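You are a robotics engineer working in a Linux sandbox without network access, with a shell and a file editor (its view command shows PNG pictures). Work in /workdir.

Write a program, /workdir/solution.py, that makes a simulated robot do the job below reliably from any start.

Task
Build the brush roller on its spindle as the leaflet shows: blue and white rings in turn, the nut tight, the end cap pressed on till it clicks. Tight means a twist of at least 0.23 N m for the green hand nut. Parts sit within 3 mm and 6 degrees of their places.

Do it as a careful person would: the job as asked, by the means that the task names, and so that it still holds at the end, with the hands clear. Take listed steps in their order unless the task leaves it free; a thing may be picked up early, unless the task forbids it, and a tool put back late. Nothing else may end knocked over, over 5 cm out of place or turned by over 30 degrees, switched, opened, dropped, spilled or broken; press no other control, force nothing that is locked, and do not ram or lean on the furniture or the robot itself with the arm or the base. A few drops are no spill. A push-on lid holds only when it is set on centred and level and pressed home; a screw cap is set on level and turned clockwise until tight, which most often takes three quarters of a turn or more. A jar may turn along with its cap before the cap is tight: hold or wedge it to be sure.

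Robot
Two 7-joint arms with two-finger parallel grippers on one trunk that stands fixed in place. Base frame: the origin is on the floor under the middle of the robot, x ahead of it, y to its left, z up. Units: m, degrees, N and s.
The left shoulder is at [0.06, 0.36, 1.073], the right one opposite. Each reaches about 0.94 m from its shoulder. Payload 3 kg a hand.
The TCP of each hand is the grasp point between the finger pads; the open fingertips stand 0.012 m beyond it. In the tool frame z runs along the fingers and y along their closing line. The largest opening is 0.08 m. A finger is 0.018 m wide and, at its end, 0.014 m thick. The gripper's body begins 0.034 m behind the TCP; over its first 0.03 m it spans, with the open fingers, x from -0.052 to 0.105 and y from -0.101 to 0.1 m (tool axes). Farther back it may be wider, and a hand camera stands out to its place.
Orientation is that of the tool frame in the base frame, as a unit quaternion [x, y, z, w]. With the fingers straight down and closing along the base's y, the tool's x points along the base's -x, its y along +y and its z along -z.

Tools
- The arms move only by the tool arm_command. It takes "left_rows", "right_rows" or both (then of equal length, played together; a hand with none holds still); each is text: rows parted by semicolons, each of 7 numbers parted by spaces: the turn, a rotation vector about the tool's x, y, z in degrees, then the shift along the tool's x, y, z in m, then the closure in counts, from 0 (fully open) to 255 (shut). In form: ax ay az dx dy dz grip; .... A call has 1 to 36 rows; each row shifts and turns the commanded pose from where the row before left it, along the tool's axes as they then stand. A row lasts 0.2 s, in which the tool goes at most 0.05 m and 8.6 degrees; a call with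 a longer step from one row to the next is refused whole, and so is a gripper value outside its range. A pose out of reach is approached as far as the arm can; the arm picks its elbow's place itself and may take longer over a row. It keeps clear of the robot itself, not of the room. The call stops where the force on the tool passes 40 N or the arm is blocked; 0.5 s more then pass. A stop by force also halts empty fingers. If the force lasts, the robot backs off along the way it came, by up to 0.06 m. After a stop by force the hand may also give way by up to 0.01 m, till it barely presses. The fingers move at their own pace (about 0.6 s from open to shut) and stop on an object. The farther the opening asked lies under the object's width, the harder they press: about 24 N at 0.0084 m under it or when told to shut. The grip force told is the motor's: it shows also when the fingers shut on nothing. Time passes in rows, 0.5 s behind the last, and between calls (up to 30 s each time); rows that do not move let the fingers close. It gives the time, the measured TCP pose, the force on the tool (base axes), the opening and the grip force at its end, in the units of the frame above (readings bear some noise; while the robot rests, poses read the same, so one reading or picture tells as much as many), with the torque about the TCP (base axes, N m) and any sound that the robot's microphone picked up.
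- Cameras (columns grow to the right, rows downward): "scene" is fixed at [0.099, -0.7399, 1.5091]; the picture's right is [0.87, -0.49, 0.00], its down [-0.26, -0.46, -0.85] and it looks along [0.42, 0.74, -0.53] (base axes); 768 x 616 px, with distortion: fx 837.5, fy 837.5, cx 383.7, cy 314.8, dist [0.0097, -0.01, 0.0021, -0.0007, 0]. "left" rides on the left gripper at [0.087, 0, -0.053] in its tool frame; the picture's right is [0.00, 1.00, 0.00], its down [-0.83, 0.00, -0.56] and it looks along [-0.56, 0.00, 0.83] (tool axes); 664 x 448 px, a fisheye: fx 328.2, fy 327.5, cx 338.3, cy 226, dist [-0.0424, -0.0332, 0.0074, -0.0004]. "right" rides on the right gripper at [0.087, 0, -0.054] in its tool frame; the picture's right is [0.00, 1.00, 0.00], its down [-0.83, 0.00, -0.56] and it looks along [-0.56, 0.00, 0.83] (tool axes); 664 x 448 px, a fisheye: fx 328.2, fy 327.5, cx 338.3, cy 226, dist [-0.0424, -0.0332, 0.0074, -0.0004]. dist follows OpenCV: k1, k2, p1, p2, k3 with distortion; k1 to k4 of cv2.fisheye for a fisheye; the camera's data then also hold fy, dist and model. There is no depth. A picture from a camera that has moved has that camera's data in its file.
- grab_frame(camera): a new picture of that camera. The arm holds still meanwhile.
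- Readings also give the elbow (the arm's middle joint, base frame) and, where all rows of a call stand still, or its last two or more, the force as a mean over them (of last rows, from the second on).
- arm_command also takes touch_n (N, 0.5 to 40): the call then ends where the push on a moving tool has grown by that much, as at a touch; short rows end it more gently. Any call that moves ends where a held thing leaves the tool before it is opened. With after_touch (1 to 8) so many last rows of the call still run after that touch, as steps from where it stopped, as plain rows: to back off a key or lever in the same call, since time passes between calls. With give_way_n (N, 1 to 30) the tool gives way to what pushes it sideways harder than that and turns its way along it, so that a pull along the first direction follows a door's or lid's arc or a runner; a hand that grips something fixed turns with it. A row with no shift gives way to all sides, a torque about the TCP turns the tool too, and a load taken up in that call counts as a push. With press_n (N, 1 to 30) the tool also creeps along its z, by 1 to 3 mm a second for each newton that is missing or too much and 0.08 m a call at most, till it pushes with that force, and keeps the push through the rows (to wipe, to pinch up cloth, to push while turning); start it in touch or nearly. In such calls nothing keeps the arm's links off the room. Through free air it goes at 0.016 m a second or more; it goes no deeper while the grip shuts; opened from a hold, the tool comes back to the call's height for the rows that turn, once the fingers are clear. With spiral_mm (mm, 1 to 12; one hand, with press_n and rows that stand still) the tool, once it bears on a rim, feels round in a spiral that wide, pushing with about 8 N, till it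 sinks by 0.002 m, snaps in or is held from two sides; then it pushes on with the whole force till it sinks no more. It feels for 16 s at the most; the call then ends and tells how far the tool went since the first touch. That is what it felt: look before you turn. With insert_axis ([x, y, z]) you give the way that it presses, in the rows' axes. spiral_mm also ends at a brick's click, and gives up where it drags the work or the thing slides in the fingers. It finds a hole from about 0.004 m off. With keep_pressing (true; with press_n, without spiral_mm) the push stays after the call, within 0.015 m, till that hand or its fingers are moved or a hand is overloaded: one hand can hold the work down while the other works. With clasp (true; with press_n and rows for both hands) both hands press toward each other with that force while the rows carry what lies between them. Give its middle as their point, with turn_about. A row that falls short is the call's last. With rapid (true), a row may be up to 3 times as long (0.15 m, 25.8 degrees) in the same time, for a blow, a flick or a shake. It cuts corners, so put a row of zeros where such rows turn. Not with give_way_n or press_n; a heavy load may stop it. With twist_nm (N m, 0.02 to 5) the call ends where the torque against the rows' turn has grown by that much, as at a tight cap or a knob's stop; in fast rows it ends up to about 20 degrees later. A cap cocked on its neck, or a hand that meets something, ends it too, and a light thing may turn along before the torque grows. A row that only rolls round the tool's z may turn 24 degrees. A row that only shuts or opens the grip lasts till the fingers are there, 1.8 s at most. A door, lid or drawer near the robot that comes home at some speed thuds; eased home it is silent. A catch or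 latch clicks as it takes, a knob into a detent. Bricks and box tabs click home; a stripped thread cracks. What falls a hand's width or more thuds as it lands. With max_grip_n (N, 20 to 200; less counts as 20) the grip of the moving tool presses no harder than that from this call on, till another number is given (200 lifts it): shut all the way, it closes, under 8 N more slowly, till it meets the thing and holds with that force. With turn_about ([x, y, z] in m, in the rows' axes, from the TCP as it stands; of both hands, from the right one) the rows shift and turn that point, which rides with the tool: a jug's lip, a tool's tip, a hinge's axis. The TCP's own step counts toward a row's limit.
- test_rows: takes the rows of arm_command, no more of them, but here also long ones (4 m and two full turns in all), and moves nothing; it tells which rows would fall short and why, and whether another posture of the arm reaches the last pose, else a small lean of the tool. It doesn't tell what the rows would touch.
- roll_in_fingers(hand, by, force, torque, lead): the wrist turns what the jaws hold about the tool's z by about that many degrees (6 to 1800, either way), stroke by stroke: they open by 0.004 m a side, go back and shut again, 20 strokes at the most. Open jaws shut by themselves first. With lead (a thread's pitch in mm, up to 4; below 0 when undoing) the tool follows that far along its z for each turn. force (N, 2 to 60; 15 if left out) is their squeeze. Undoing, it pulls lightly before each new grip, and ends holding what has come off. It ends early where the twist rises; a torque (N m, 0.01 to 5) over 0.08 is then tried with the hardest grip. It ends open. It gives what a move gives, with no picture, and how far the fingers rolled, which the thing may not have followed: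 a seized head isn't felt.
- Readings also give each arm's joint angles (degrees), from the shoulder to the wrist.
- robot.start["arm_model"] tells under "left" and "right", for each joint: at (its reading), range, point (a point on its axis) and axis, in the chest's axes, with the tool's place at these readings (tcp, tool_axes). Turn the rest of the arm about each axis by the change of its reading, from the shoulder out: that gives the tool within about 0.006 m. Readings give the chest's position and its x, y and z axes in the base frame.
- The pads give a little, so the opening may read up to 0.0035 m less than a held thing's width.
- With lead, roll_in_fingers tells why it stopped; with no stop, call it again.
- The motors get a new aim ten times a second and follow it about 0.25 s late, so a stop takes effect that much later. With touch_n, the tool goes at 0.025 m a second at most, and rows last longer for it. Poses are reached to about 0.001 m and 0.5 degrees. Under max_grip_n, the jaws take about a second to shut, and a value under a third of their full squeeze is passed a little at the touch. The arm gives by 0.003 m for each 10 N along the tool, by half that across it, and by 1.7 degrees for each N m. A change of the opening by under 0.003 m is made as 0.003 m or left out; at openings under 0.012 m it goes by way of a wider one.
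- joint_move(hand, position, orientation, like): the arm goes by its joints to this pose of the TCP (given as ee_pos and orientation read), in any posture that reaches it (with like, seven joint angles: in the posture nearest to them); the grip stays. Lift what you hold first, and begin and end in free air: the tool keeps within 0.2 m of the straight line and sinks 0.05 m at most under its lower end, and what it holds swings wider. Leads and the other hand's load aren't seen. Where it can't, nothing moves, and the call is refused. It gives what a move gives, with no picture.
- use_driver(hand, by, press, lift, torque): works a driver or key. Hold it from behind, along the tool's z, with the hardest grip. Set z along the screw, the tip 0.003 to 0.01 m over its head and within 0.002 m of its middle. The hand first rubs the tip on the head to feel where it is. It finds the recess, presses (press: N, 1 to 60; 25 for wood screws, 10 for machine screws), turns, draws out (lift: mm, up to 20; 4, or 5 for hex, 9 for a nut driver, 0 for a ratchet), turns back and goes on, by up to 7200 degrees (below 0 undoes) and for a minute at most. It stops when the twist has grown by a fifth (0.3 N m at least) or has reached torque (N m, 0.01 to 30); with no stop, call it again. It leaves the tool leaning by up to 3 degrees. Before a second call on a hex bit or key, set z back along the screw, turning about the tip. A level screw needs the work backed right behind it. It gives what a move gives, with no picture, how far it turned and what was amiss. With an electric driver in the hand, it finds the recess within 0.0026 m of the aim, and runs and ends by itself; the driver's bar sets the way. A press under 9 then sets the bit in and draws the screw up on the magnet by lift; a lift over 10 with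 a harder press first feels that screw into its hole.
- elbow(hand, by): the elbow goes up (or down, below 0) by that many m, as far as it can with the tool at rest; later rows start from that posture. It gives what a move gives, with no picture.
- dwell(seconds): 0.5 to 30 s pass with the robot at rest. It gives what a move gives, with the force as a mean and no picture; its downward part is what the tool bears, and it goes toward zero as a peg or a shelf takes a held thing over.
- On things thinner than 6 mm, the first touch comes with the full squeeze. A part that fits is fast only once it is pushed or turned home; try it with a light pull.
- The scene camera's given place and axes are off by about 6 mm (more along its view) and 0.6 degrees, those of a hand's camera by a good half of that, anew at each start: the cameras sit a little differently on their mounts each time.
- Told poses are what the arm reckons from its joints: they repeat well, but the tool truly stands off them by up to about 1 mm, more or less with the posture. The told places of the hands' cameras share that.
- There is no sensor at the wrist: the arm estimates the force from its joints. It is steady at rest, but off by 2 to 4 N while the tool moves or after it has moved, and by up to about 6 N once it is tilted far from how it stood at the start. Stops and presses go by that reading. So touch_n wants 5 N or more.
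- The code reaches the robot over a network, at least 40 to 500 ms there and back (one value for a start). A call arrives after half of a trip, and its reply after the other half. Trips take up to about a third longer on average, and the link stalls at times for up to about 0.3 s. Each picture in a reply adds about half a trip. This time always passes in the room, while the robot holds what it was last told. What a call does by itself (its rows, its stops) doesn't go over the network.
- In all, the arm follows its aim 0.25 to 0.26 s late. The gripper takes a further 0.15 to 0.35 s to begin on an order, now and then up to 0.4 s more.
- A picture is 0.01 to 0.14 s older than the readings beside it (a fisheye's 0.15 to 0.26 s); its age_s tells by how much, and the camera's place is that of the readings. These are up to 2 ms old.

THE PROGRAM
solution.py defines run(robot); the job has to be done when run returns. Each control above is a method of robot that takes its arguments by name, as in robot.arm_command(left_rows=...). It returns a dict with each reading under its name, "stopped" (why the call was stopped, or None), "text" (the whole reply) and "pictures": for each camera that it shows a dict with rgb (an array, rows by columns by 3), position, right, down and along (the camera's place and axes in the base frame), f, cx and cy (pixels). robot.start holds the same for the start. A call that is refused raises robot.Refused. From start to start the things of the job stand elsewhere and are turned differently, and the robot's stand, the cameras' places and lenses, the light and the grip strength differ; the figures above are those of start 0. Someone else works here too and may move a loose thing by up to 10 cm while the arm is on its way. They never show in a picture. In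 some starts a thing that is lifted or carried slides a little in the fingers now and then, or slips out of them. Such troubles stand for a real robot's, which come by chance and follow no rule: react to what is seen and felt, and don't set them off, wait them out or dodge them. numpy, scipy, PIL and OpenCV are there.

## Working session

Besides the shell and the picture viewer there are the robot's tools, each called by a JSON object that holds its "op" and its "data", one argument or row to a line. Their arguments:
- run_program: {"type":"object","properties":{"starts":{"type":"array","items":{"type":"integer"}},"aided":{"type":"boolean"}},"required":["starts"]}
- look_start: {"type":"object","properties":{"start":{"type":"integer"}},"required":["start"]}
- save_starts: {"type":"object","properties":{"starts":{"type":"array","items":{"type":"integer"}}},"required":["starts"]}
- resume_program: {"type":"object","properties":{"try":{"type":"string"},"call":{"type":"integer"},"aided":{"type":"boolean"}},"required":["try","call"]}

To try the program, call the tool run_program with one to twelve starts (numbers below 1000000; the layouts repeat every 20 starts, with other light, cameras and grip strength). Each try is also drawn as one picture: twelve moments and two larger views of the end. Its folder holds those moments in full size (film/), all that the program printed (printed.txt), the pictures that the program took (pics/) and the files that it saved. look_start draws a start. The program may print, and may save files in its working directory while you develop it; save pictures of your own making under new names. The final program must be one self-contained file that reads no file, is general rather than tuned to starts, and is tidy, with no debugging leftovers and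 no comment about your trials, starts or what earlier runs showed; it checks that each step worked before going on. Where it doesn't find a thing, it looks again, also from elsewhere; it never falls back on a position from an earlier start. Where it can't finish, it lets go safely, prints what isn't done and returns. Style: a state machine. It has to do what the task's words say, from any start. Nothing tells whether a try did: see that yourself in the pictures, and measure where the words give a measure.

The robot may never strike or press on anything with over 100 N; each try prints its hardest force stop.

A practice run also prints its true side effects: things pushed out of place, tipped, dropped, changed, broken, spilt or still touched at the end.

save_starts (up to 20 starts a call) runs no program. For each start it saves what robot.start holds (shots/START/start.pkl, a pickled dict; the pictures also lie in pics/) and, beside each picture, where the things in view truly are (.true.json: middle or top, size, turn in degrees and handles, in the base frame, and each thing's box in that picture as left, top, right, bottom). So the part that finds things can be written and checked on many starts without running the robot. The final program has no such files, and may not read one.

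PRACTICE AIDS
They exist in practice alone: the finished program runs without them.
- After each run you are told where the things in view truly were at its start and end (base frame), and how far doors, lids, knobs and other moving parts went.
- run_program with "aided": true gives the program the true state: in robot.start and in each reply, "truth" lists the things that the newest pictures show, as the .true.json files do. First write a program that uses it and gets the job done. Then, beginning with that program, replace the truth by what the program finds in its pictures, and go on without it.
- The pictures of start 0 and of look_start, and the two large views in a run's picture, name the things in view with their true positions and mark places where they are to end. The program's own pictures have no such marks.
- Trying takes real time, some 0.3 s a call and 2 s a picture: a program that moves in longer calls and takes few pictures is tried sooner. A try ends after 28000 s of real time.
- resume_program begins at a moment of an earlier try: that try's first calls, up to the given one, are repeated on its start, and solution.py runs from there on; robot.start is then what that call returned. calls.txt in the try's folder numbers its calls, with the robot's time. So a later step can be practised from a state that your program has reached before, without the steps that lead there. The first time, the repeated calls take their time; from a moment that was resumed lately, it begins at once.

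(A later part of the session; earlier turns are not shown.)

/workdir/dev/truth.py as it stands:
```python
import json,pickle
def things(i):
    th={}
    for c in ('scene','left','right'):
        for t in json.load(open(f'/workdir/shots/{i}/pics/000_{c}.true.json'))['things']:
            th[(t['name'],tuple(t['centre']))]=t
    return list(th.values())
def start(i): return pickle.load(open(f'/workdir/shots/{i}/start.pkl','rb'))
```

View /workdir/dev/l1.png

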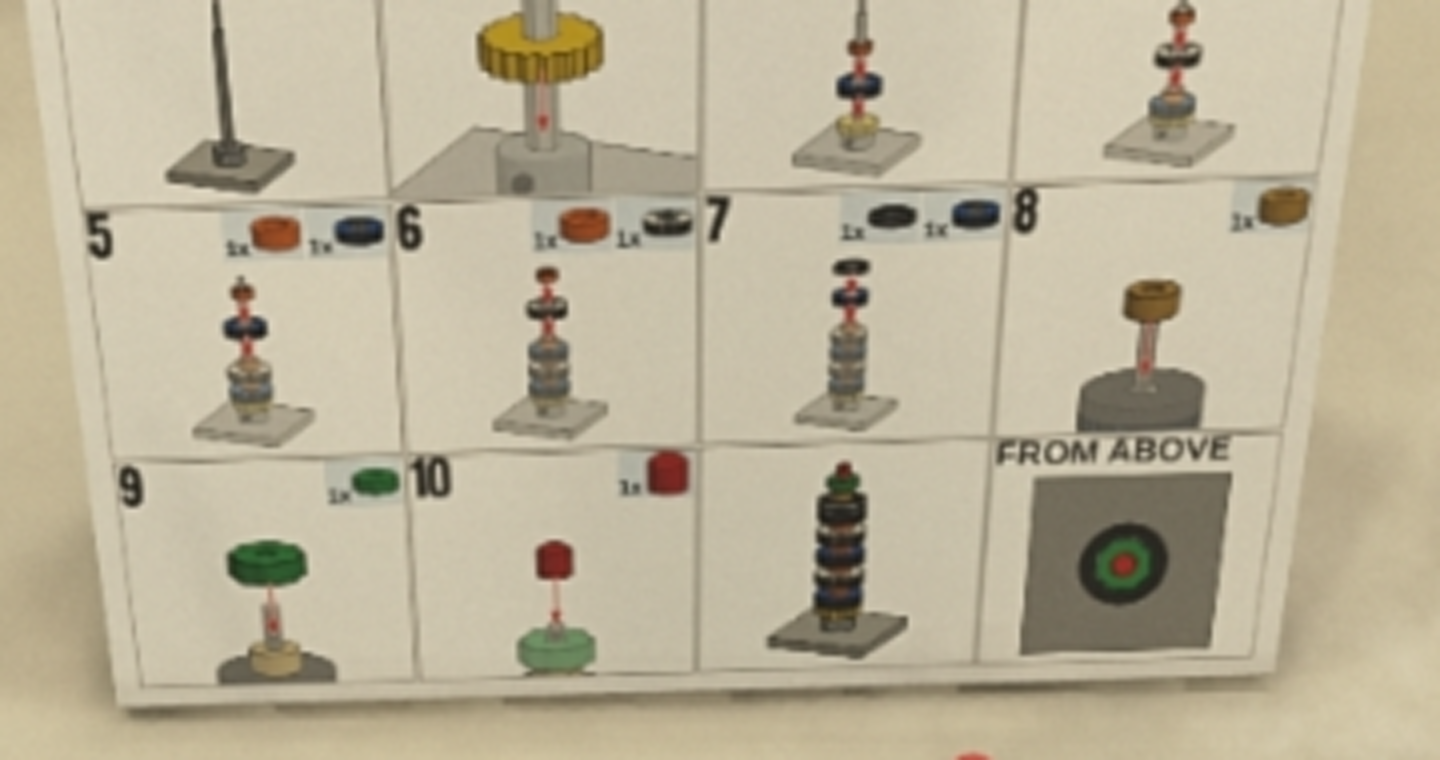

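View /workdir/dev/l2.png

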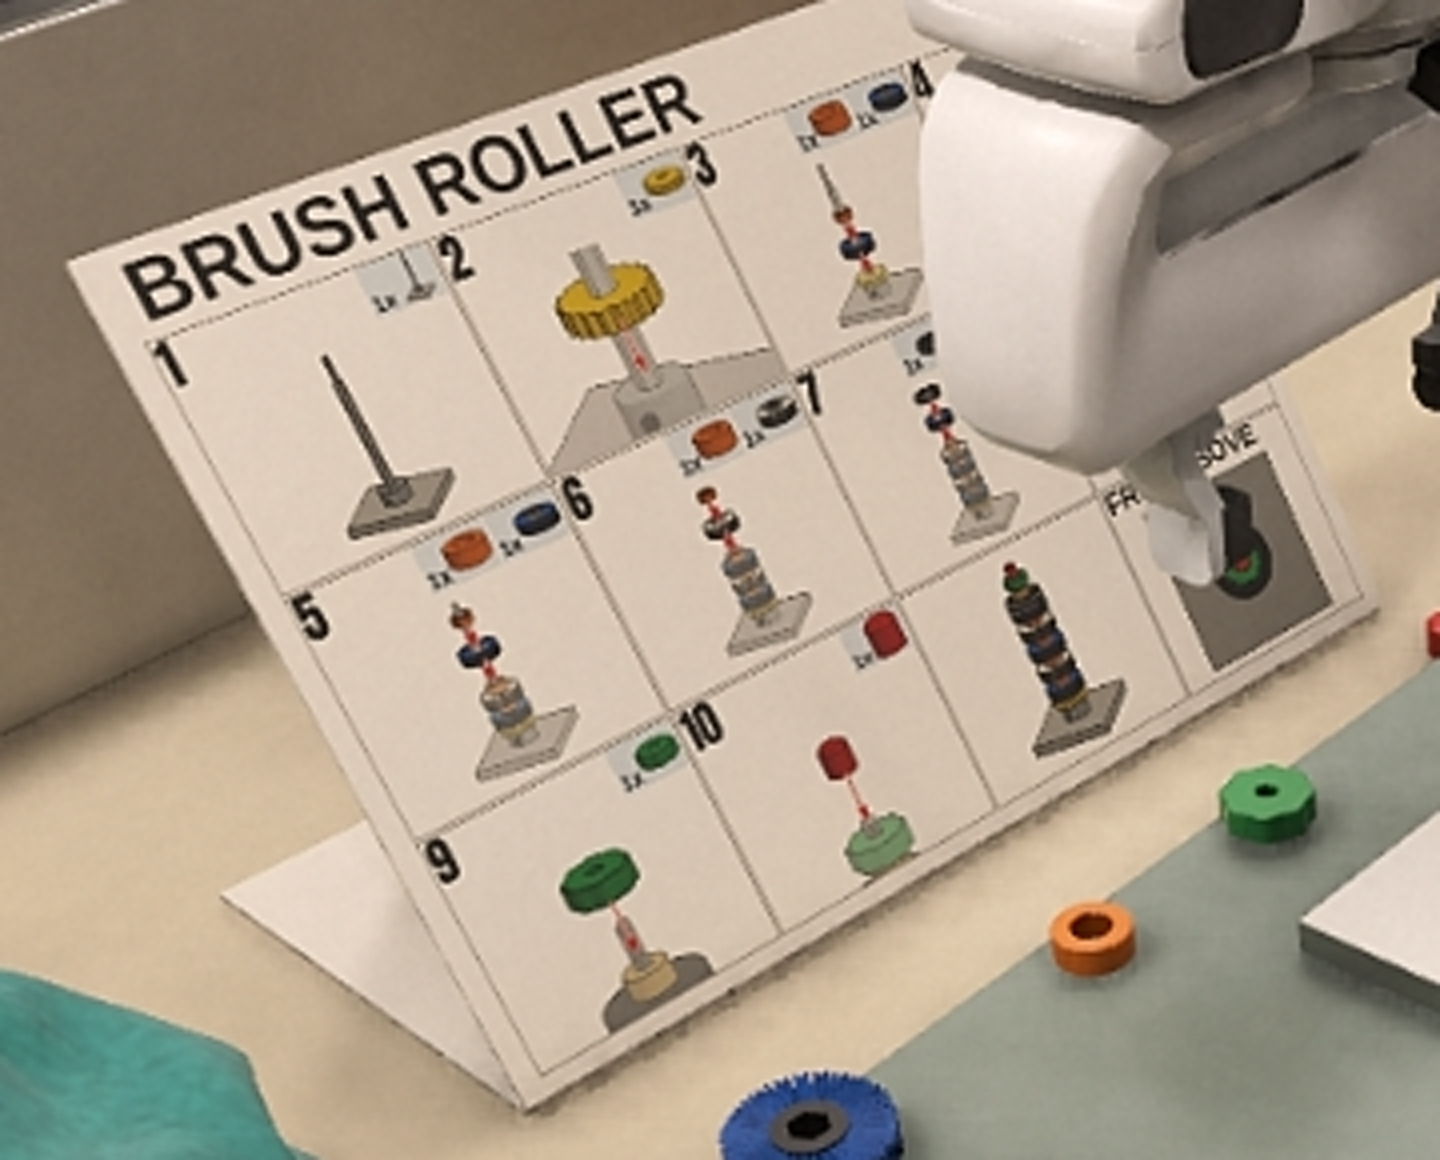

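View /workdir/dev/scene_c.png

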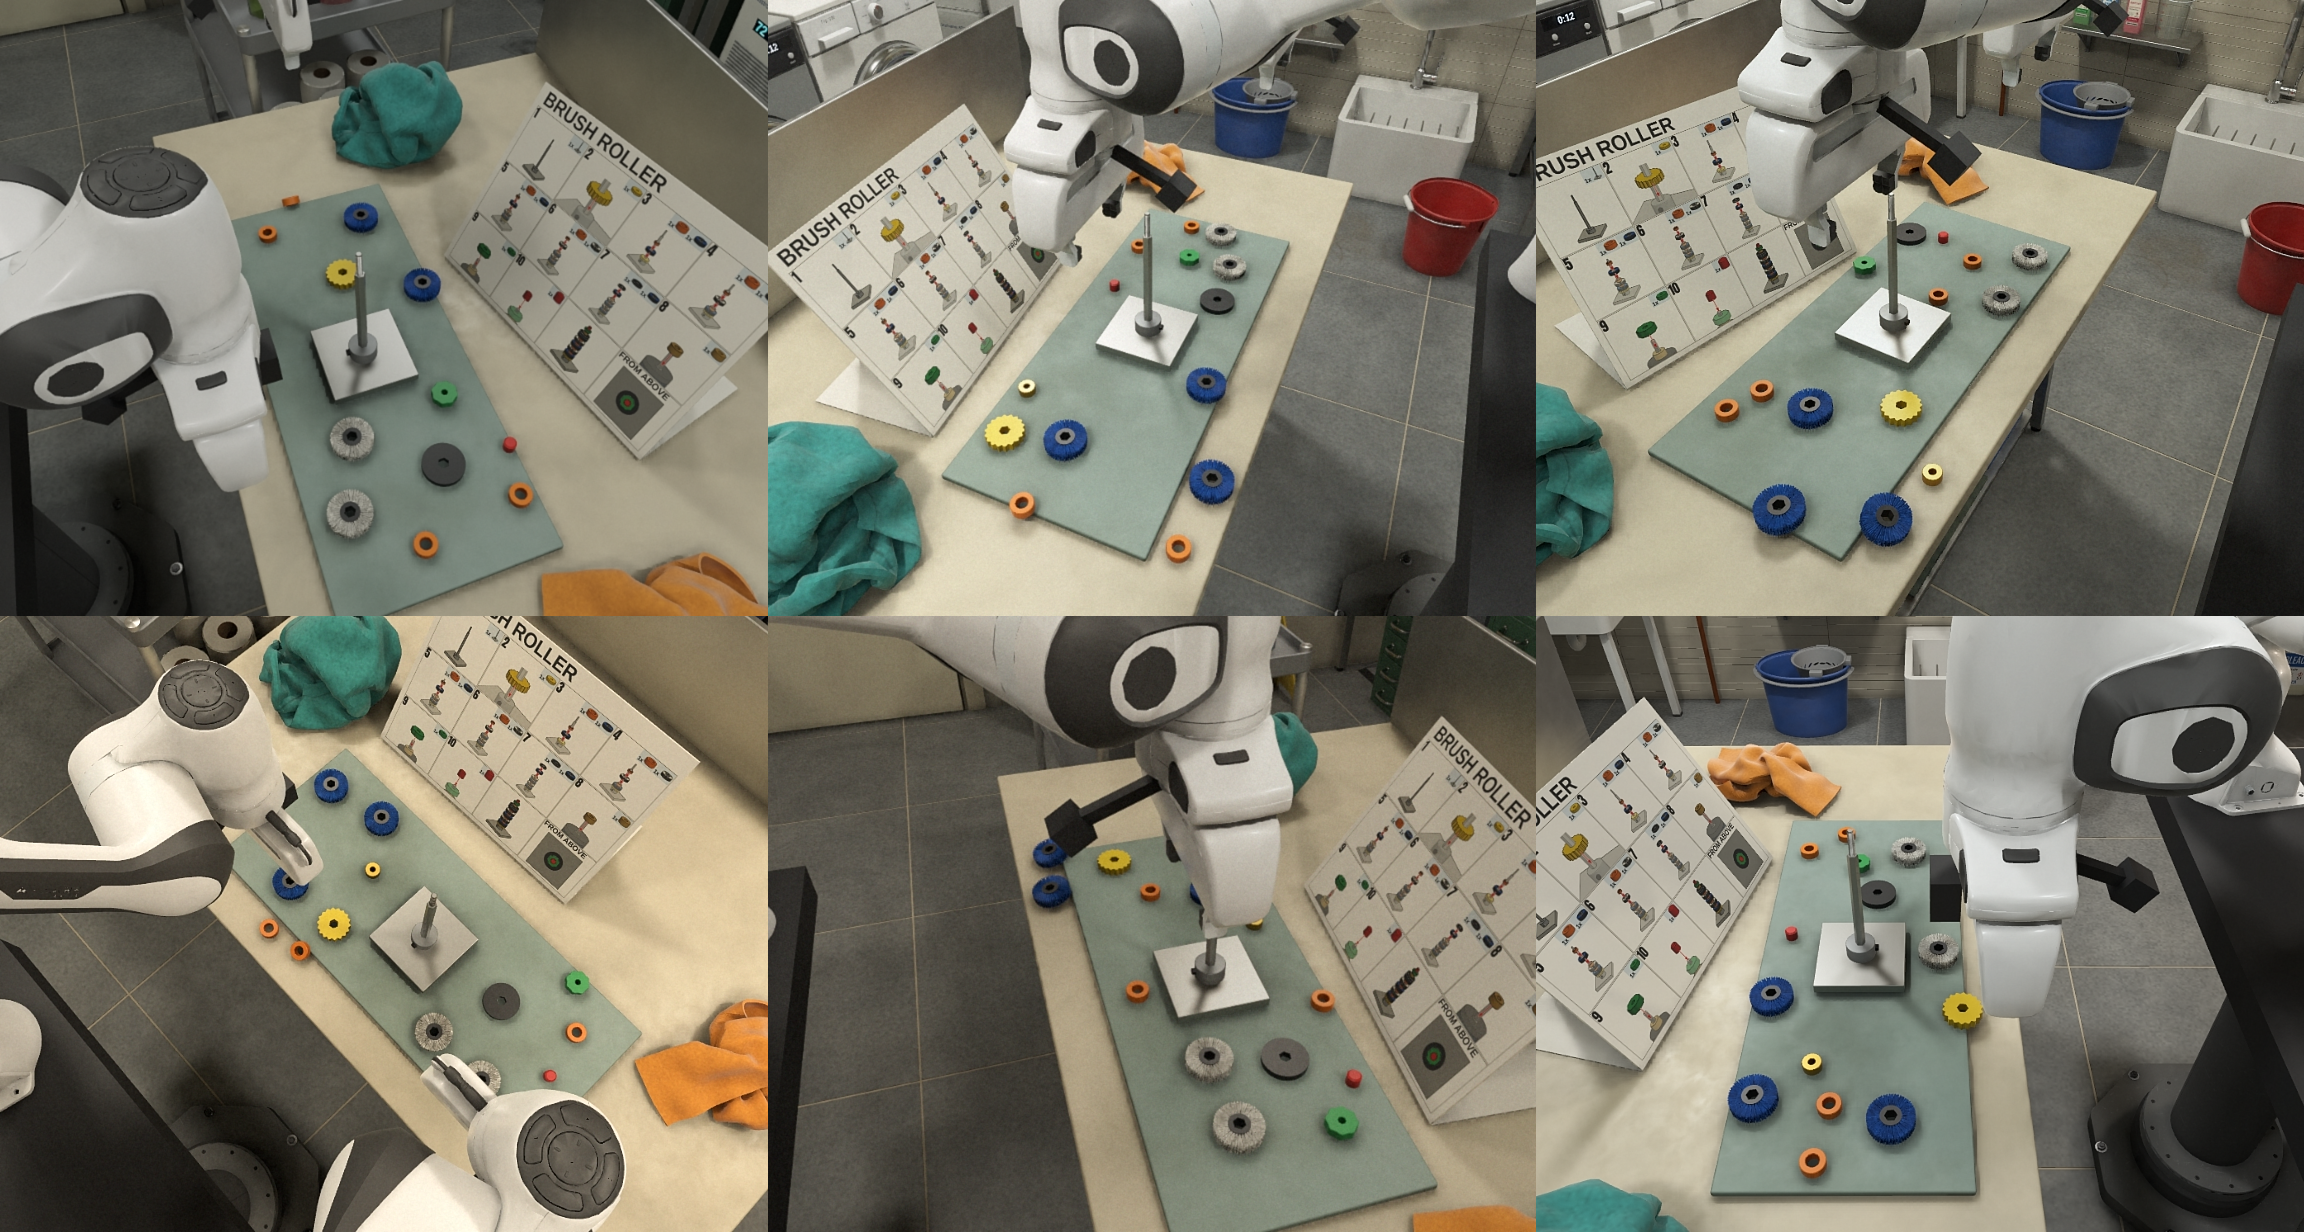

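```bash
cd /workdir/dev; python3 -c "
from truth import *
import numpy as np
for i in range(8,20):
    th=things(i); d=start(i)
    st=[t for t in th if 'stand' in t['name']][0]
    print(i,len(th),st['centre'],st['yaw'],d['left_ee_pos'],d['right_ee_pos'])
    P=[t for t in th if 'stand' not in t['name'] and 'board' not in t['name']]
    for t in P:
        if 'tilt' not in t: print('   ',t)
        elif t['tilt'] : print('      TILT',t['name'],t['centre'],t['tilt'],t['foot_top_z'],t['yaw'],t['size'])
    P=[t for t in P if 'tilt' in t]
    print('     ',' '.join(f\"{t['name'].split()[1][:2]}({t['centre'][0]-st['centre'][0]:.2f},{t['centre'][1]-st['centre'][1]:.2f}){'*' if t['foot_top_z'][0]<0.745 else ''}\" for t in sorted(P,key=lambda t:t['name'])))
    m=min((round(float(np.linalg.norm(np.array(a['centre'][:2])-b['centre'][:2])-a['size'][0]/2-b['size'][0]/2),3),a['name'],b['name']) for a in P for b in P if a is not b)
    print('      min gap',m)
"
```

```text
8 16 [0.64, 0.035, 0.861] -90.0 [0.5023, 0.2696, 1.0032] [0.6417, -0.2774, 1.0403]
    {'name': 'orange towel', 'centre': [0.842, -0.42, 0.763], 'corners': [[0.705, -0.408, 0.743], [0.951, -0.535, 0.751], [0.946, -0.395, 0.763], [0.742, -0.315, 0.743]], 'top_z': 0.812, 'own_corners': [[0.818, -0.464, 0.743], [0.951, -0.535, 0.751], [0.955, -0.469, 0.765], [0.705, -0.408, 0.743]], 'lies_open': 0.26, 'box': [175, 163, 310, 319]}
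      gu(0.00,-0.12) bu(0.14,0.20) ha(0.13,-0.14) sp(-0.06,0.32) sp(0.07,0.18) sp(0.12,-0.07) sp(0.01,-0.27) en(0.01,-0.19) wh(-0.09,-0.12) wh(-0.08,-0.26) bl(-0.17,0.07)* bl(-0.17,0.20)* bl(-0.05,0.20) dr(-0.04,0.12)
      min gap (0.026, 'black guard disc', 'red end cap')
9 16 [0.64, 0.035, 0.861] -90.0 [0.4506, 0.2691, 1.1031] [0.48, -0.1819, 1.0958]
      TILT stiff blue brush ring [0.475, 0.299, 0.753] 11 [0.738, 0.769] -46.0 [0.055, 0.056, 0.016]
      gu(0.00,-0.12) bu(0.05,0.15) ha(0.11,-0.12) sp(-0.03,0.10) sp(-0.05,0.16) sp(-0.09,-0.25) sp(0.09,-0.24) en(0.15,-0.17)* wh(-0.10,-0.09) wh(-0.03,-0.21) bl(-0.17,0.16)* bl(-0.17,0.26)* bl(0.12,0.19) dr(0.04,0.25)
      min gap (0.031, 'green hand nut', 'red end cap')
10 16 [0.74, -0.015, 0.861] -90.0 [0.6015, 0.2332, 1.02] [0.6305, -0.2319, 1.1069]
      TILT brass bush [0.719, 0.325, 0.751] 30 [0.738, 0.764] -122.0 [0.024, 0.024, 0.012]
      gu(0.07,-0.15) bu(-0.02,0.34)* ha(0.00,-0.29) sp(-0.13,0.24) sp(0.05,0.31) sp(-0.00,-0.18) sp(0.07,-0.22) en(0.14,-0.21) wh(-0.11,-0.10) wh(-0.10,-0.29) bl(-0.17,0.16)* bl(0.05,0.15) bl(-0.06,0.21) dr(-0.11,0.31)
      min gap (0.031, 'black guard disc', 'orange spacer')
11 16 [0.64, 0.035, 0.861] -90.0 [0.5393, 0.2525, 1.0727] [0.5501, -0.1523, 1.0371]
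      TILT yellow drive cog [0.479, 0.348, 0.751] 13 [0.74, 0.763] 1.0 [0.051, 0.052, 0.012]
      gu(0.02,-0.14) bu(-0.09,0.13) ha(0.12,0.00) sp(-0.13,0.25) sp(0.12,0.10) sp(0.09,-0.17) sp(-0.10,-0.04) en(0.15,-0.15)* wh(0.05,-0.28) wh(-0.07,-0.16) bl(0.04,0.32) bl(0.12,0.23) bl(0.04,0.23) dr(-0.16,0.31)*
      min gap (0.027, 'stiff blue brush ring', 'stiff blue brush ring')
12 16 [0.64, -0.065, 0.861] -90.0 [0.6411, 0.2451, 1.0642] [0.4599, -0.2322, 1.0074]
      TILT stiff blue brush ring [0.48, 0.148, 0.754] 13 [0.739, 0.769] -163.0 [0.055, 0.056, 0.016]
      TILT orange spacer [0.625, 0.27, 0.754] 41 [0.738, 0.769] -8.0 [0.029, 0.029, 0.012]
      gu(0.04,-0.19) bu(-0.17,0.09)* ha(0.08,-0.10) sp(-0.07,0.27) sp(-0.02,0.34)* sp(0.12,-0.26) sp(-0.02,-0.28) en(0.13,-0.19) wh(-0.06,-0.12) wh(-0.09,-0.21) bl(-0.16,0.21)* bl(0.12,0.09) bl(0.08,0.25) dr(0.02,0.15)
      min gap (0.044, 'orange spacer', 'red end cap')
13 16 [0.64, 0.035, 0.861] -90.0 [0.6313, 0.1964, 1.0549] [0.5632, -0.2763, 1.0635]
      gu(-0.07,-0.11) bu(0.11,0.17) ha(0.01,-0.20) sp(0.02,0.33) sp(-0.17,0.30)* sp(0.04,-0.29) sp(0.10,-0.20) en(0.10,-0.08) wh(-0.02,-0.29) wh(-0.07,-0.20) bl(-0.17,0.20)* bl(-0.12,0.07) bl(0.02,0.23) dr(0.10,0.25)
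      min gap (0.016, 'orange spacer', 'soft white brush ring')
14 16 [0.64, -0.065, 0.861] -90.0 [0.54, 0.1487, 1.1019] [0.5506, -0.2435, 1.0954]
      TILT stiff blue brush ring [0.483, 0.204, 0.754] 13 [0.737, 0.771] -53.0 [0.055, 0.056, 0.016]
      gu(0.10,-0.22) bu(-0.17,0.19)* ha(0.12,-0.10) sp(0.10,0.24) sp(0.08,0.19) sp(-0.02,-0.20) sp(-0.02,-0.09) en(0.05,-0.23) wh(-0.10,-0.13) wh(-0.10,-0.26) bl(-0.16,0.27)* bl(0.01,0.18) bl(-0.05,0.32) dr(-0.09,0.12)
      min gap (0.021, 'black guard disc', 'red end cap')
15 16 [0.64, 0.035, 0.861] -90.0 [0.5331, 0.2286, 1.0057] [0.4819, -0.2106, 1.0393]
      TILT orange spacer [0.49, 0.153, 0.752] 26 [0.738, 0.765] -107.0 [0.029, 0.029, 0.012]
      gu(0.02,-0.15) bu(0.02,0.14) ha(0.12,-0.21) sp(-0.16,0.18)* sp(-0.15,0.12)* sp(-0.09,-0.29) sp(0.06,-0.26) en(-0.01,-0.28) wh(-0.09,-0.11) wh(-0.09,-0.21) bl(-0.09,0.21) bl(0.09,0.19) bl(0.07,0.29) dr(-0.08,0.11)
      min gap (0.025, 'orange spacer', 'yellow drive cog')
16 16 [0.69, 0.085, 0.861] -90.0 [0.5638, 0.3116, 1.0383] [0.596, -0.1122, 1.0948]
      TILT stiff blue brush ring [0.522, 0.317, 0.753] 10 [0.738, 0.768] -28.0 [0.055, 0.056, 0.016]
      TILT stiff blue brush ring [0.536, 0.409, 0.755] 14 [0.738, 0.771] -16.0 [0.055, 0.056, 0.016]
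      gu(0.05,-0.14) bu(0.10,0.09) ha(0.07,-0.24) sp(-0.03,0.19) sp(0.08,0.28) sp(-0.09,0.00) sp(0.13,-0.07) en(0.11,-0.19) wh(-0.04,-0.12) wh(-0.04,-0.22) bl(-0.17,0.23)* bl(0.05,0.17) bl(-0.15,0.32)* dr(-0.06,0.27)
      min gap (0.034, 'black guard disc', 'soft white brush ring')
17 16 [0.69, 0.085, 0.861] -90.0 [0.5488, 0.3607, 1.0624] [0.4913, -0.1558, 1.0823]
      gu(-0.02,-0.13) bu(0.05,0.17) ha(0.02,-0.20) sp(0.02,0.23) sp(0.03,0.30) sp(0.10,-0.24) sp(0.04,-0.28) en(0.10,-0.05) wh(-0.11,-0.01) wh(-0.06,-0.23) bl(-0.05,0.25) bl(0.11,0.07) bl(0.11,0.22) dr(-0.13,0.09)
      min gap (0.03, 'black guard disc', 'green hand nut')
18 16 [0.64, -0.015, 0.861] -90.0 [0.5313, 0.1791, 1.0149] [0.5894, -0.2249, 1.0603]
      TILT stiff blue brush ring [0.475, 0.285, 0.753] 11 [0.739, 0.768] -19.0 [0.055, 0.056, 0.016]
      gu(0.02,-0.12) bu(0.04,0.25) ha(0.11,-0.07) sp(0.04,0.19) sp(-0.02,0.19) sp(0.14,-0.21) sp(-0.05,-0.27) en(-0.10,-0.06) wh(-0.07,-0.15) wh(0.06,-0.22) bl(0.00,0.31) bl(0.11,0.21) bl(-0.17,0.30)* dr(0.11,0.10)
      min gap (0.027, 'orange spacer', 'orange spacer')
19 16 [0.69, 0.085, 0.861] -90.0 [0.5528, 0.2978, 1.0698] [0.4061, -0.0633, 1.0806]
      TILT stiff blue brush ring [0.541, 0.409, 0.756] 16 [0.737, 0.774] -143.0 [0.055, 0.056, 0.016]
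      gu(0.03,-0.17) bu(0.12,0.18) ha(0.13,-0.07) sp(-0.16,0.16)* sp(0.13,0.07) sp(0.10,-0.17) sp(0.03,-0.25) en(0.16,-0.12)* wh(-0.09,-0.12) wh(-0.11,-0.21) bl(-0.15,0.32)* bl(-0.01,0.33) bl(-0.01,0.24) dr(0.09,0.25)
      min gap (0.027, 'black guard disc', 'orange spacer')
```

{"op": "look_start", "data": {
  "start": 12
}}

```text
t: 0.0
left_ee_pos: [0.6411, 0.2451, 1.0642]
left_orientation: [0.0, 1.0, 0.0, 0.0]
left_force: [0.0, 0.0, 0.0]
left_moment: [0.0, 0.0, 0.0]
left_width: 0.0799
left_grasp_force: 0.1
left_joint angles: [6.6, 8.0, 4.9, 109.4, -0.8, 62.6, 11.8]
left_elbow: [0.1839, 0.339, 1.375]
right_ee_pos: [0.4599, -0.2322, 1.0074]
right_orientation: [0.0, 1.0, 0.0, 0.0]
right_force: [0.0, 0.0, 0.0]
right_moment: [0.0, 0.0, 0.0]
right_width: 0.0799
right_grasp_force: 0.0
right_joint angles: [9.8, -17.4, 7.9, 147.4, 3.1, 49.9, 15.4]
right_elbow: [0.0421, -0.3519, 1.3992]
chest position: [-0.0, -0.0001, 1.0731]
chest axes: [[1.0, 0.0004, 0.0], [-0.0004, 1.0, 0.0], [0.0, 0.0, 1.0]]
pictures: runs/002_start12/pics/000_scene.png, runs/002_start12/pics/000_right.png, runs/002_start12/pics/000_left.png
```

```bash
cd /workdir; cat > dev/base.py <<'E'
import numpy as np, cv2, time, pickle, os
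from scipy.spatial.transform import Rotation as Rot
np.set_printoptions(precision=4, suppress=True, linewidth=160)
DOWN = np.diag([-1.0, 1.0, -1.0])
def ori(yaw=0.0, pitch=0.0, roll=0.0):
    return Rot.from_euler('z', yaw, degrees=True).as_matrix() @ DOWN @ Rot.from_euler('YX', [-pitch, roll], degrees=True).as_matrix()
class H:
    def __init__(s, robot):
        s.r = robot; s.last = robot.start; s.grip = {'left': 0, 'right': 0}
    def pose(s, h):
        return np.array(s.last[h + '_ee_pos']), Rot.from_quat(s.last[h + '_orientation']).as_matrix()
    def rows(s, h, p1, R1, step=0.04, ang=7.0, grip=None, p0=None, R0=None):
        if p0 is None: p0, R0 = s.pose(h)
        if grip is not None: s.grip[h] = grip
        rv = Rot.from_matrix(R0.T @ R1).as_rotvec()
        n = max(1, int(np.ceil(max(np.linalg.norm(p1 - p0) / step, np.degrees(np.linalg.norm(rv)) / ang))))
        out = []
        for i in range(n):
            R = R0 @ Rot.from_rotvec(rv * i / n).as_matrix()
            out.append([*np.degrees(rv / n), *(R.T @ (p1 - p0) / n), s.grip[h]])
        return out
    def send(s, h, rows, **kw):
        txt = '; '.join(' '.join(f'{v:.6f}' for v in r[:6]) + f' {int(r[6])}' for r in rows)
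        t=time.time()
        s.last = s.r.arm_command(**{h + '_rows': txt}, **kw)
        L = s.last
        print(f"[{L['t']:.1f}] {h} n={len(rows)} {kw} stop={L['stopped']} p={L[h+'_ee_pos']} q={L[h+'_orientation']} F={L[h+'_force']} M={L[h+'_moment']} w={L[h+'_width']} g={L[h+'_grasp_force']} pics={list(L.get('pictures',{}))} dt={time.time()-t:.1f}")
        extra=[l for l in L['text'].split('\n') if not l.startswith(('left_','right_','t:','chest'))]
        if extra: print('     >>',extra)
        return L
    def go(s, h, p1, R1=None, step=0.04, ang=7.0, grip=None, **kw):
        if R1 is None: R1 = s.pose(h)[1]
        rows = s.rows(h, np.array(p1, float), R1, step, ang, grip)
        for i in range(0, len(rows), 36):
            L = s.send(h, rows[i:i + 36], **kw)
            if L['stopped']: break
        return L
    def hold(s, h, grip, n=1, **kw):
        s.grip[h] = grip
        return s.send(h, [[0, 0, 0, 0, 0, 0, grip]] * n, **kw)
    def grab(s, c, name=None):
        t=time.time()
        L = s.r.grab_frame(camera=c)
        if name:
            pickle.dump({k:v for k,v in L.items()}, open(name+'.pkl','wb'))
        print('grab',c,name,f'dt={time.time()-t:.1f}')
        return L
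E
cat > dev/e1.py <<'E'
def run(robot):
    h=H(robot)
    print(os.getcwd(), robot.start.keys())
    print(robot.start.get('truth'))
    S=np.array([0.69,0.135,0.973])
    h.go('right',[0.45,-0.3,1.1],ori(0))
    print(h.last['text'])
    h.go('left',[0.6,0.3,1.05],ori(0))
    L=h.grab('left','a0'); print(L.keys()); print(L['text'])
    h.go('left',S+[0,0,0.03],ori(0)); h.grab('left','a1')
    h.go('left',S+[0,0,0.0],ori(0)); h.grab('left','a2')
    h.go('left',S+[0,0,0.0],ori(-45)); h.grab('left','a3')
    h.go('left',S+[0,0,0.06],ori(0))
    h.go('left',[0.55,0.2,1.0],ori(-30,45)); h.grab('left','a4')
    h.grab('scene','a5')
    h.go('left',[0.606,0.378,0.9],ori(0)); h.grab('left','a6')
    h.go('left',[0.606,0.378,0.8],ori(0)); h.grab('left','a7')
    h.go('left',[0.606+0.05,0.378,0.8],ori(0)); h.grab('left','a8')
    h.go('left',[0.606,0.378,0.765],ori(0)); h.grab('left','a9')
    h.hold('left',255,1); h.grab('left','a10')
    h.hold('left',0,1)
    h.go('left',[0.606,0.378,0.9],ori(0))
E
cat dev/base.py dev/e1.py > solution.py
```

```text
(no output)
```

{"op": "run_program", "data": {
  "starts": [0],
  "aided": true
}}

```text
start 0: the program ran to its end; ended at 28 s after 25 calls; force stops 0; side effects: none; picture: runs/003_start0/film.png
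truly, at the start (base frame, m): yellow drive cog middle [0.801, 0.379, 0.756], turned 89.0 degrees; stiff blue brush ring middle [0.569, 0.275, 0.758], turned -74.0 degrees; orange spacer middle [0.734, 0.416, 0.756], turned -75.0 degrees; soft white brush ring middle [0.584, 0.07, 0.758], turned -168.0 degrees; orange spacer middle [0.524, 0.378, 0.746], turned -8.0 degrees; stiff blue brush ring middle [0.69, 0.26, 0.758], turned -90.0 degrees; orange spacer middle [0.807, 0.085, 0.756], turned -121.0 degrees; soft white brush ring middle [0.581, -0.098, 0.758], turned -22.0 degrees; orange spacer middle [0.784, -0.053, 0.756], turned 80.0 degrees; stiff blue brush ring middle [0.606, 0.378, 0.758], turned -23.0 degrees; black guard disc middle [0.717, -0.057, 0.754], turned 115.0 degrees; brass bush middle [0.825, 0.258, 0.756], turned -131.0 degrees; green hand nut middle [0.775, 0.01, 0.757], turned -90.0 degrees; red end cap middle [0.699, -0.136, 0.757], turned 104.0 degrees; spindle stand middle [0.69, 0.135, 0.861], turned -90.0 degrees; scrubber roller kit board middle [0.69, 0.135, 0.745], turned -90.0 degrees
truly, at the end (base frame, m): yellow drive cog middle [0.801, 0.379, 0.756], turned 89.0 degrees; stiff blue brush ring middle [0.569, 0.275, 0.758], turned -74.0 degrees; orange spacer middle [0.734, 0.416, 0.756], turned -75.0 degrees; soft white brush ring middle [0.584, 0.07, 0.758], turned -168.0 degrees; orange spacer middle [0.524, 0.378, 0.746], turned -8.0 degrees; stiff blue brush ring middle [0.69, 0.26, 0.758], turned -90.0 degrees; orange spacer middle [0.807, 0.085, 0.756], turned -121.0 degrees; soft white brush ring middle [0.581, -0.098, 0.758], turned -22.0 degrees; orange spacer middle [0.784, -0.053, 0.756], turned 80.0 degrees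; stiff blue brush ring middle [0.606, 0.378, 0.758], turned -23.0 degrees; black guard disc middle [0.717, -0.057, 0.754], turned 115.0 degrees; brass bush middle [0.825, 0.258, 0.756], turned -131.0 degrees; green hand nut middle [0.775, 0.01, 0.757], turned -90.0 degrees; red end cap middle [0.699, -0.136, 0.757], turned 104.0 degrees; spindle stand middle [0.69, 0.135, 0.861], turned -90.0 degrees; scrubber roller kit board middle [0.69, 0.135, 0.745], turned -90.0 degrees
2 dt=0.6
[9.3] left n=7 {} stop=None p=[0.6906, 0.135, 0.9715] q=[0.385, 0.923, -0.001, -0.002] F=[-0.3, -1.6, 0.9] M=[0.21, -0.1, 0.06] w=0.08 g=0.0 pics=[] dt=0.6
     >> ["left joints allow a turn about the tool's z of: [210.0, -150.0]"]
grab left a3 dt=0.7
[11.8] left n=7 {} stop=None p=[0.6901, 0.135, 1.0334] q=[-0.002, 1.0, 0.001, 0.002] F=[-0.9, -1.3, -0.7] M=[0.22, -0.14, -0.06] w=0.08 g=0.1 pics=[] dt=0.6
     >> ["left joints allow a turn about the tool's z of: [250.0, -100.0]"]
[14.7] left n=8 {} stop=None p=[0.5488, 0.2009, 0.9993] q=[0.241, 0.892, -0.098, 0.369] F=[-2.6, -0.7, -0.1] M=[0.07, -0.14, 0.12] w=0.08 g=0.1 pics=[] dt=1.1
     >> ["left joints allow a turn about the tool's z of: [90.0, -230.0]"]
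grab left a4 dt=0.9
grab scene a5 dt=0.7
[17.7] left n=8 {} stop=None p=[0.6062, 0.377, 0.8995] q=[-0.002, 1.0, -0.002, -0.002] F=[-0.7, -1.7, 0.9] M=[0.19, -0.07, 0.12] w=0.08 g=0.1 pics=[] dt=0.7
     >> ["left joints allow a turn about the tool's z of: [240.0, -130.0]"]
grab left a6 dt=0.7
[19.3] left n=3 {} stop=None p=[0.6067, 0.3779, 0.7998] q=[0.003, 1.0, 0.0, 0.003] F=[-1.6, -0.2, 0.9] M=[0.02, -0.22, 0.12] w=0.08 g=0.0 pics=[] dt=0.4
     >> ["left joints allow a turn about the tool's z of: [250.0, -160.0]"]
grab left a7 dt=0.6
[20.8] left n=2 {} stop=None p=[0.6558, 0.3783, 0.8004] q=[-0.001, 1.0, 0.002, -0.001] F=[-1.5, -0.8, -0.7] M=[0.09, -0.23, 0.01] w=0.08 g=0.0 pics=[] dt=0.4
     >> ["left joints allow a turn about the tool's z of: [240.0, -160.0]"]
grab left a8 dt=0.8
[22.2] left n=2 {} stop=None p=[0.6066, 0.3779, 0.7648] q=[-0.002, 1.0, -0.002, -0.001] F=[-0.2, -1.7, -0.4] M=[0.3, -0.07, 0.18] w=0.08 g=0.0 pics=[] dt=0.4
     >> ["left joints allow a turn about the tool's z of: [250.0, -160.0]"]
grab left a9 dt=0.6
[24.5] left n=1 {} stop=None p=[0.6065, 0.378, 0.7647] q=[-0.001, 1.0, -0.002, -0.002] F=[-0.7, -1.1, -0.3] M=[0.24, -0.12, 0.18] w=0.055 g=24.2 pics=[] dt=0.7
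     >> ["left joints allow a turn about the tool's z of: [250.0, -160.0]"]
grab left a10 dt=0.7
[26.1] left n=1 {} stop=None p=[0.6065, 0.378, 0.7647] q=[-0.001, 1.0, -0.002, -0.002] F=[-0.6, -1.1, -0.5] M=[0.24, -0.11, 0.18] w=0.08 g=0.1 pics=[] dt=0.6
     >> ["left joints allow a turn about the tool's z of: [250.0, -160.0]"]
[27.6] left n=4 {} stop=None p=[0.6052, 0.3779, 0.9002] q=[0.0, 1.0, 0.001, 0.001] F=[-1.3, -1.7, -0.5] M=[0.27, -0.21, 0.09] w=0.08 g=0.0 pics=[] dt=0.7
     >> ["left joints allow a turn about the tool's z of: [240.0, -130.0]"]
```

```bash
cd /workdir/runs/003_start0; ls . pics film; head -c 1500 printed.txt; echo; grep -v '>>' printed.txt | sed -n 3,45p | cut -c1-200 | grep -E '^\[' | head -8; head -5 calls.txt | cut -c1-300; python3 -c "
import cv2,numpy as np,glob
fs=sorted(glob.glob('pics/*left.png'))
print(fs)
ims=[cv2.imread(f) for f in fs][1:10]
cv2.imwrite('/workdir/dev/v.png',np.vstack([np.hstack(ims[i:i+3]) for i in (0,3,6)]))
"
```

```text
.:
a0.pkl
a1.pkl
a10.pkl
a2.pkl
a3.pkl
a4.pkl
a5.pkl
a6.pkl
a7.pkl
a8.pkl
a9.pkl
calls.txt
film
film.png
pics
printed.txt
solution.py

film:
00_0s.png
01_6s.png
02_6s.png
03_12s.png
04_12s.png
05_15s.png
06_15s.png
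07_21s.png
08_21s.png
09_26s.png
10_26s.png
11_28s.png

pics:
000_left.json
000_left.png
000_right.json
000_right.png
000_scene.json
000_scene.png
003_left.json
003_left.png
006_left.json
006_left.png
008_left.json
008_left.png
010_left.json
010_left.png
014_left.json
014_left.png
015_scene.json
015_scene.png
017_left.json
017_left.png
019_left.json
019_left.png
022_left.json
022_left.png
024_left.json
024_left.png
026_left.json
026_left.png
/workdir/runs/003_start0 dict_keys(['stopped', 'text', 't', 'left_ee_pos', 'left_orientation', 'left_force', 'left_moment', 'left_width', 'left_grasp_force', 'left_joint angles', 'left_elbow', 'right_ee_pos', 'right_orientation', 'right_force', 'right_moment', 'right_width', 'right_grasp_force', 'right_joint angles', 'right_elbow', 'chest position', 'chest axes', 'truth', 'pictures', 'arm_model'])
[{'name': 'yellow drive cog', 'centre': [0.801, 0.379, 0.756], 'size': [0.051, 0.052, 0.012], 'yaw': 89.0, 'tilt': 0, 'foot_top_z': [0.75, 0.762]}, {'name': 'stiff blue brush ring', 'centre': [0.569, 0.275, 0.758], 'size': [0.055, 0.056, 0.016], 'yaw': -74.0, 'tilt': 0, 'foot_top_z': [0.75, 0.766]}, {'name': 'orange spacer', 'centre': [0.734, 0.416, 0.756], 'size': [0.029, 0.029, 0.012], 'yaw': -75.0, 'tilt': 0, 'foot_top_z': [0.75, 0.762]}, {'name': 'soft white brush ring', 'centre': [0.584, 0.07, 0.758], 'size': [0.055, 0.056, 0.016], 'yaw': -168.0, 'tilt': 0, 'foot_top_z': [0.75, 0.766]}, {'name': 'orange spacer', 'centre': [0.524, 0.378, 0.746], 'size': [0.029, 0.029, 0.012], 'yaw': -8.0, 'tilt': 0, 'foot_top_z': [0.74, 0.752]}, {'name': 'stiff blue brush ring', 'centre': [0.69, 0.26, 0.758], 'size': [0.055, 0.056, 0.016], 'yaw': -90.0, 'tilt': 0, 'foot_top_z': [0.75, 0.766]}, {'name': 'orange spacer', 'centre': [0.807, 0.085, 0.756], 'size':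 [0.029, 0.029, 0.012], 'yaw': -121.0, 'tilt': 0, 'foot_top_z': [0.75, 0.762]}, {'name': 'soft white brush ring', 'centre': [0.581, -0.098,
[2.0] right n=7 {} stop=None p=[0.4497, -0.3007, 1.0996] q=[-0.003, 1.0, 0.001, 0.001] F=[0.7, 0.1, 0.7] M=[0.12, 0.07, -0.02] w=0.08 g=0.0 pics=[] dt=0.5
[3.5] left n=4 {} stop=None p=[0.6007, 0.2999, 1.0506] q=[-0.001, 1.0, 0.001, -0.001] F=[-0.6, -0.8, 0.1] M=[0.13, -0.04, -0.06] w=0.08 g=0.0 pics=[] dt=0.4
[5.5] left n=5 {} stop=None p=[0.6894, 0.1344, 1.003] q=[-0.001, 1.0, 0.001, -0.002] F=[-0.3, 0.1, 1.1] M=[-0.03, 0.0, 0.11] w=0.08 g=0.0 pics=[] dt=0.5
[6.8] left n=1 {} stop=None p=[0.6895, 0.1352, 0.9744] q=[0.0, 1.0, -0.002, 0.004] F=[-1.5, -1.0, 1.2] M=[0.17, -0.02, 0.14] w=0.08 g=0.0 pics=[] dt=0.3
[9.3] left n=7 {} stop=None p=[0.6906, 0.135, 0.9715] q=[0.385, 0.923, -0.001, -0.002] F=[-0.3, -1.6, 0.9] M=[0.21, -0.1, 0.06] w=0.08 g=0.0 pics=[] dt=0.6
[11.8] left n=7 {} stop=None p=[0.6901, 0.135, 1.0334] q=[-0.002, 1.0, 0.001, 0.002] F=[-0.9, -1.3, -0.7] M=[0.22, -0.14, -0.06] w=0.08 g=0.1 pics=[] dt=0.6
[14.7] left n=8 {} stop=None p=[0.5488, 0.2009, 0.9993] q=[0.241, 0.892, -0.098, 0.369] F=[-2.6, -0.7, -0.1] M=[0.07, -0.14, 0.12] w=0.08 g=0.1 pics=[] dt=1.1
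[17.7] left n=8 {} stop=None p=[0.6062, 0.377, 0.8995] q=[-0.002, 1.0, -0.002, -0.002] F=[-0.7, -1.7, 0.9] M=[0.19, -0.07, 0.12] w=0.08 g=0.1 pics=[] dt=0.7
1 2.0 s arm_command
2 3.5 s arm_command
3 3.7 s grab_frame
4 5.5 s arm_command
5 5.7 s grab_frame
['pics/000_left.png', 'pics/003_left.png', 'pics/006_left.png', 'pics/008_left.png', 'pics/010_left.png', 'pics/014_left.png', 'pics/017_left.png', 'pics/019_left.png', 'pics/022_left.png', 'pics/024_left.png', 'pics/026_left.png']
```

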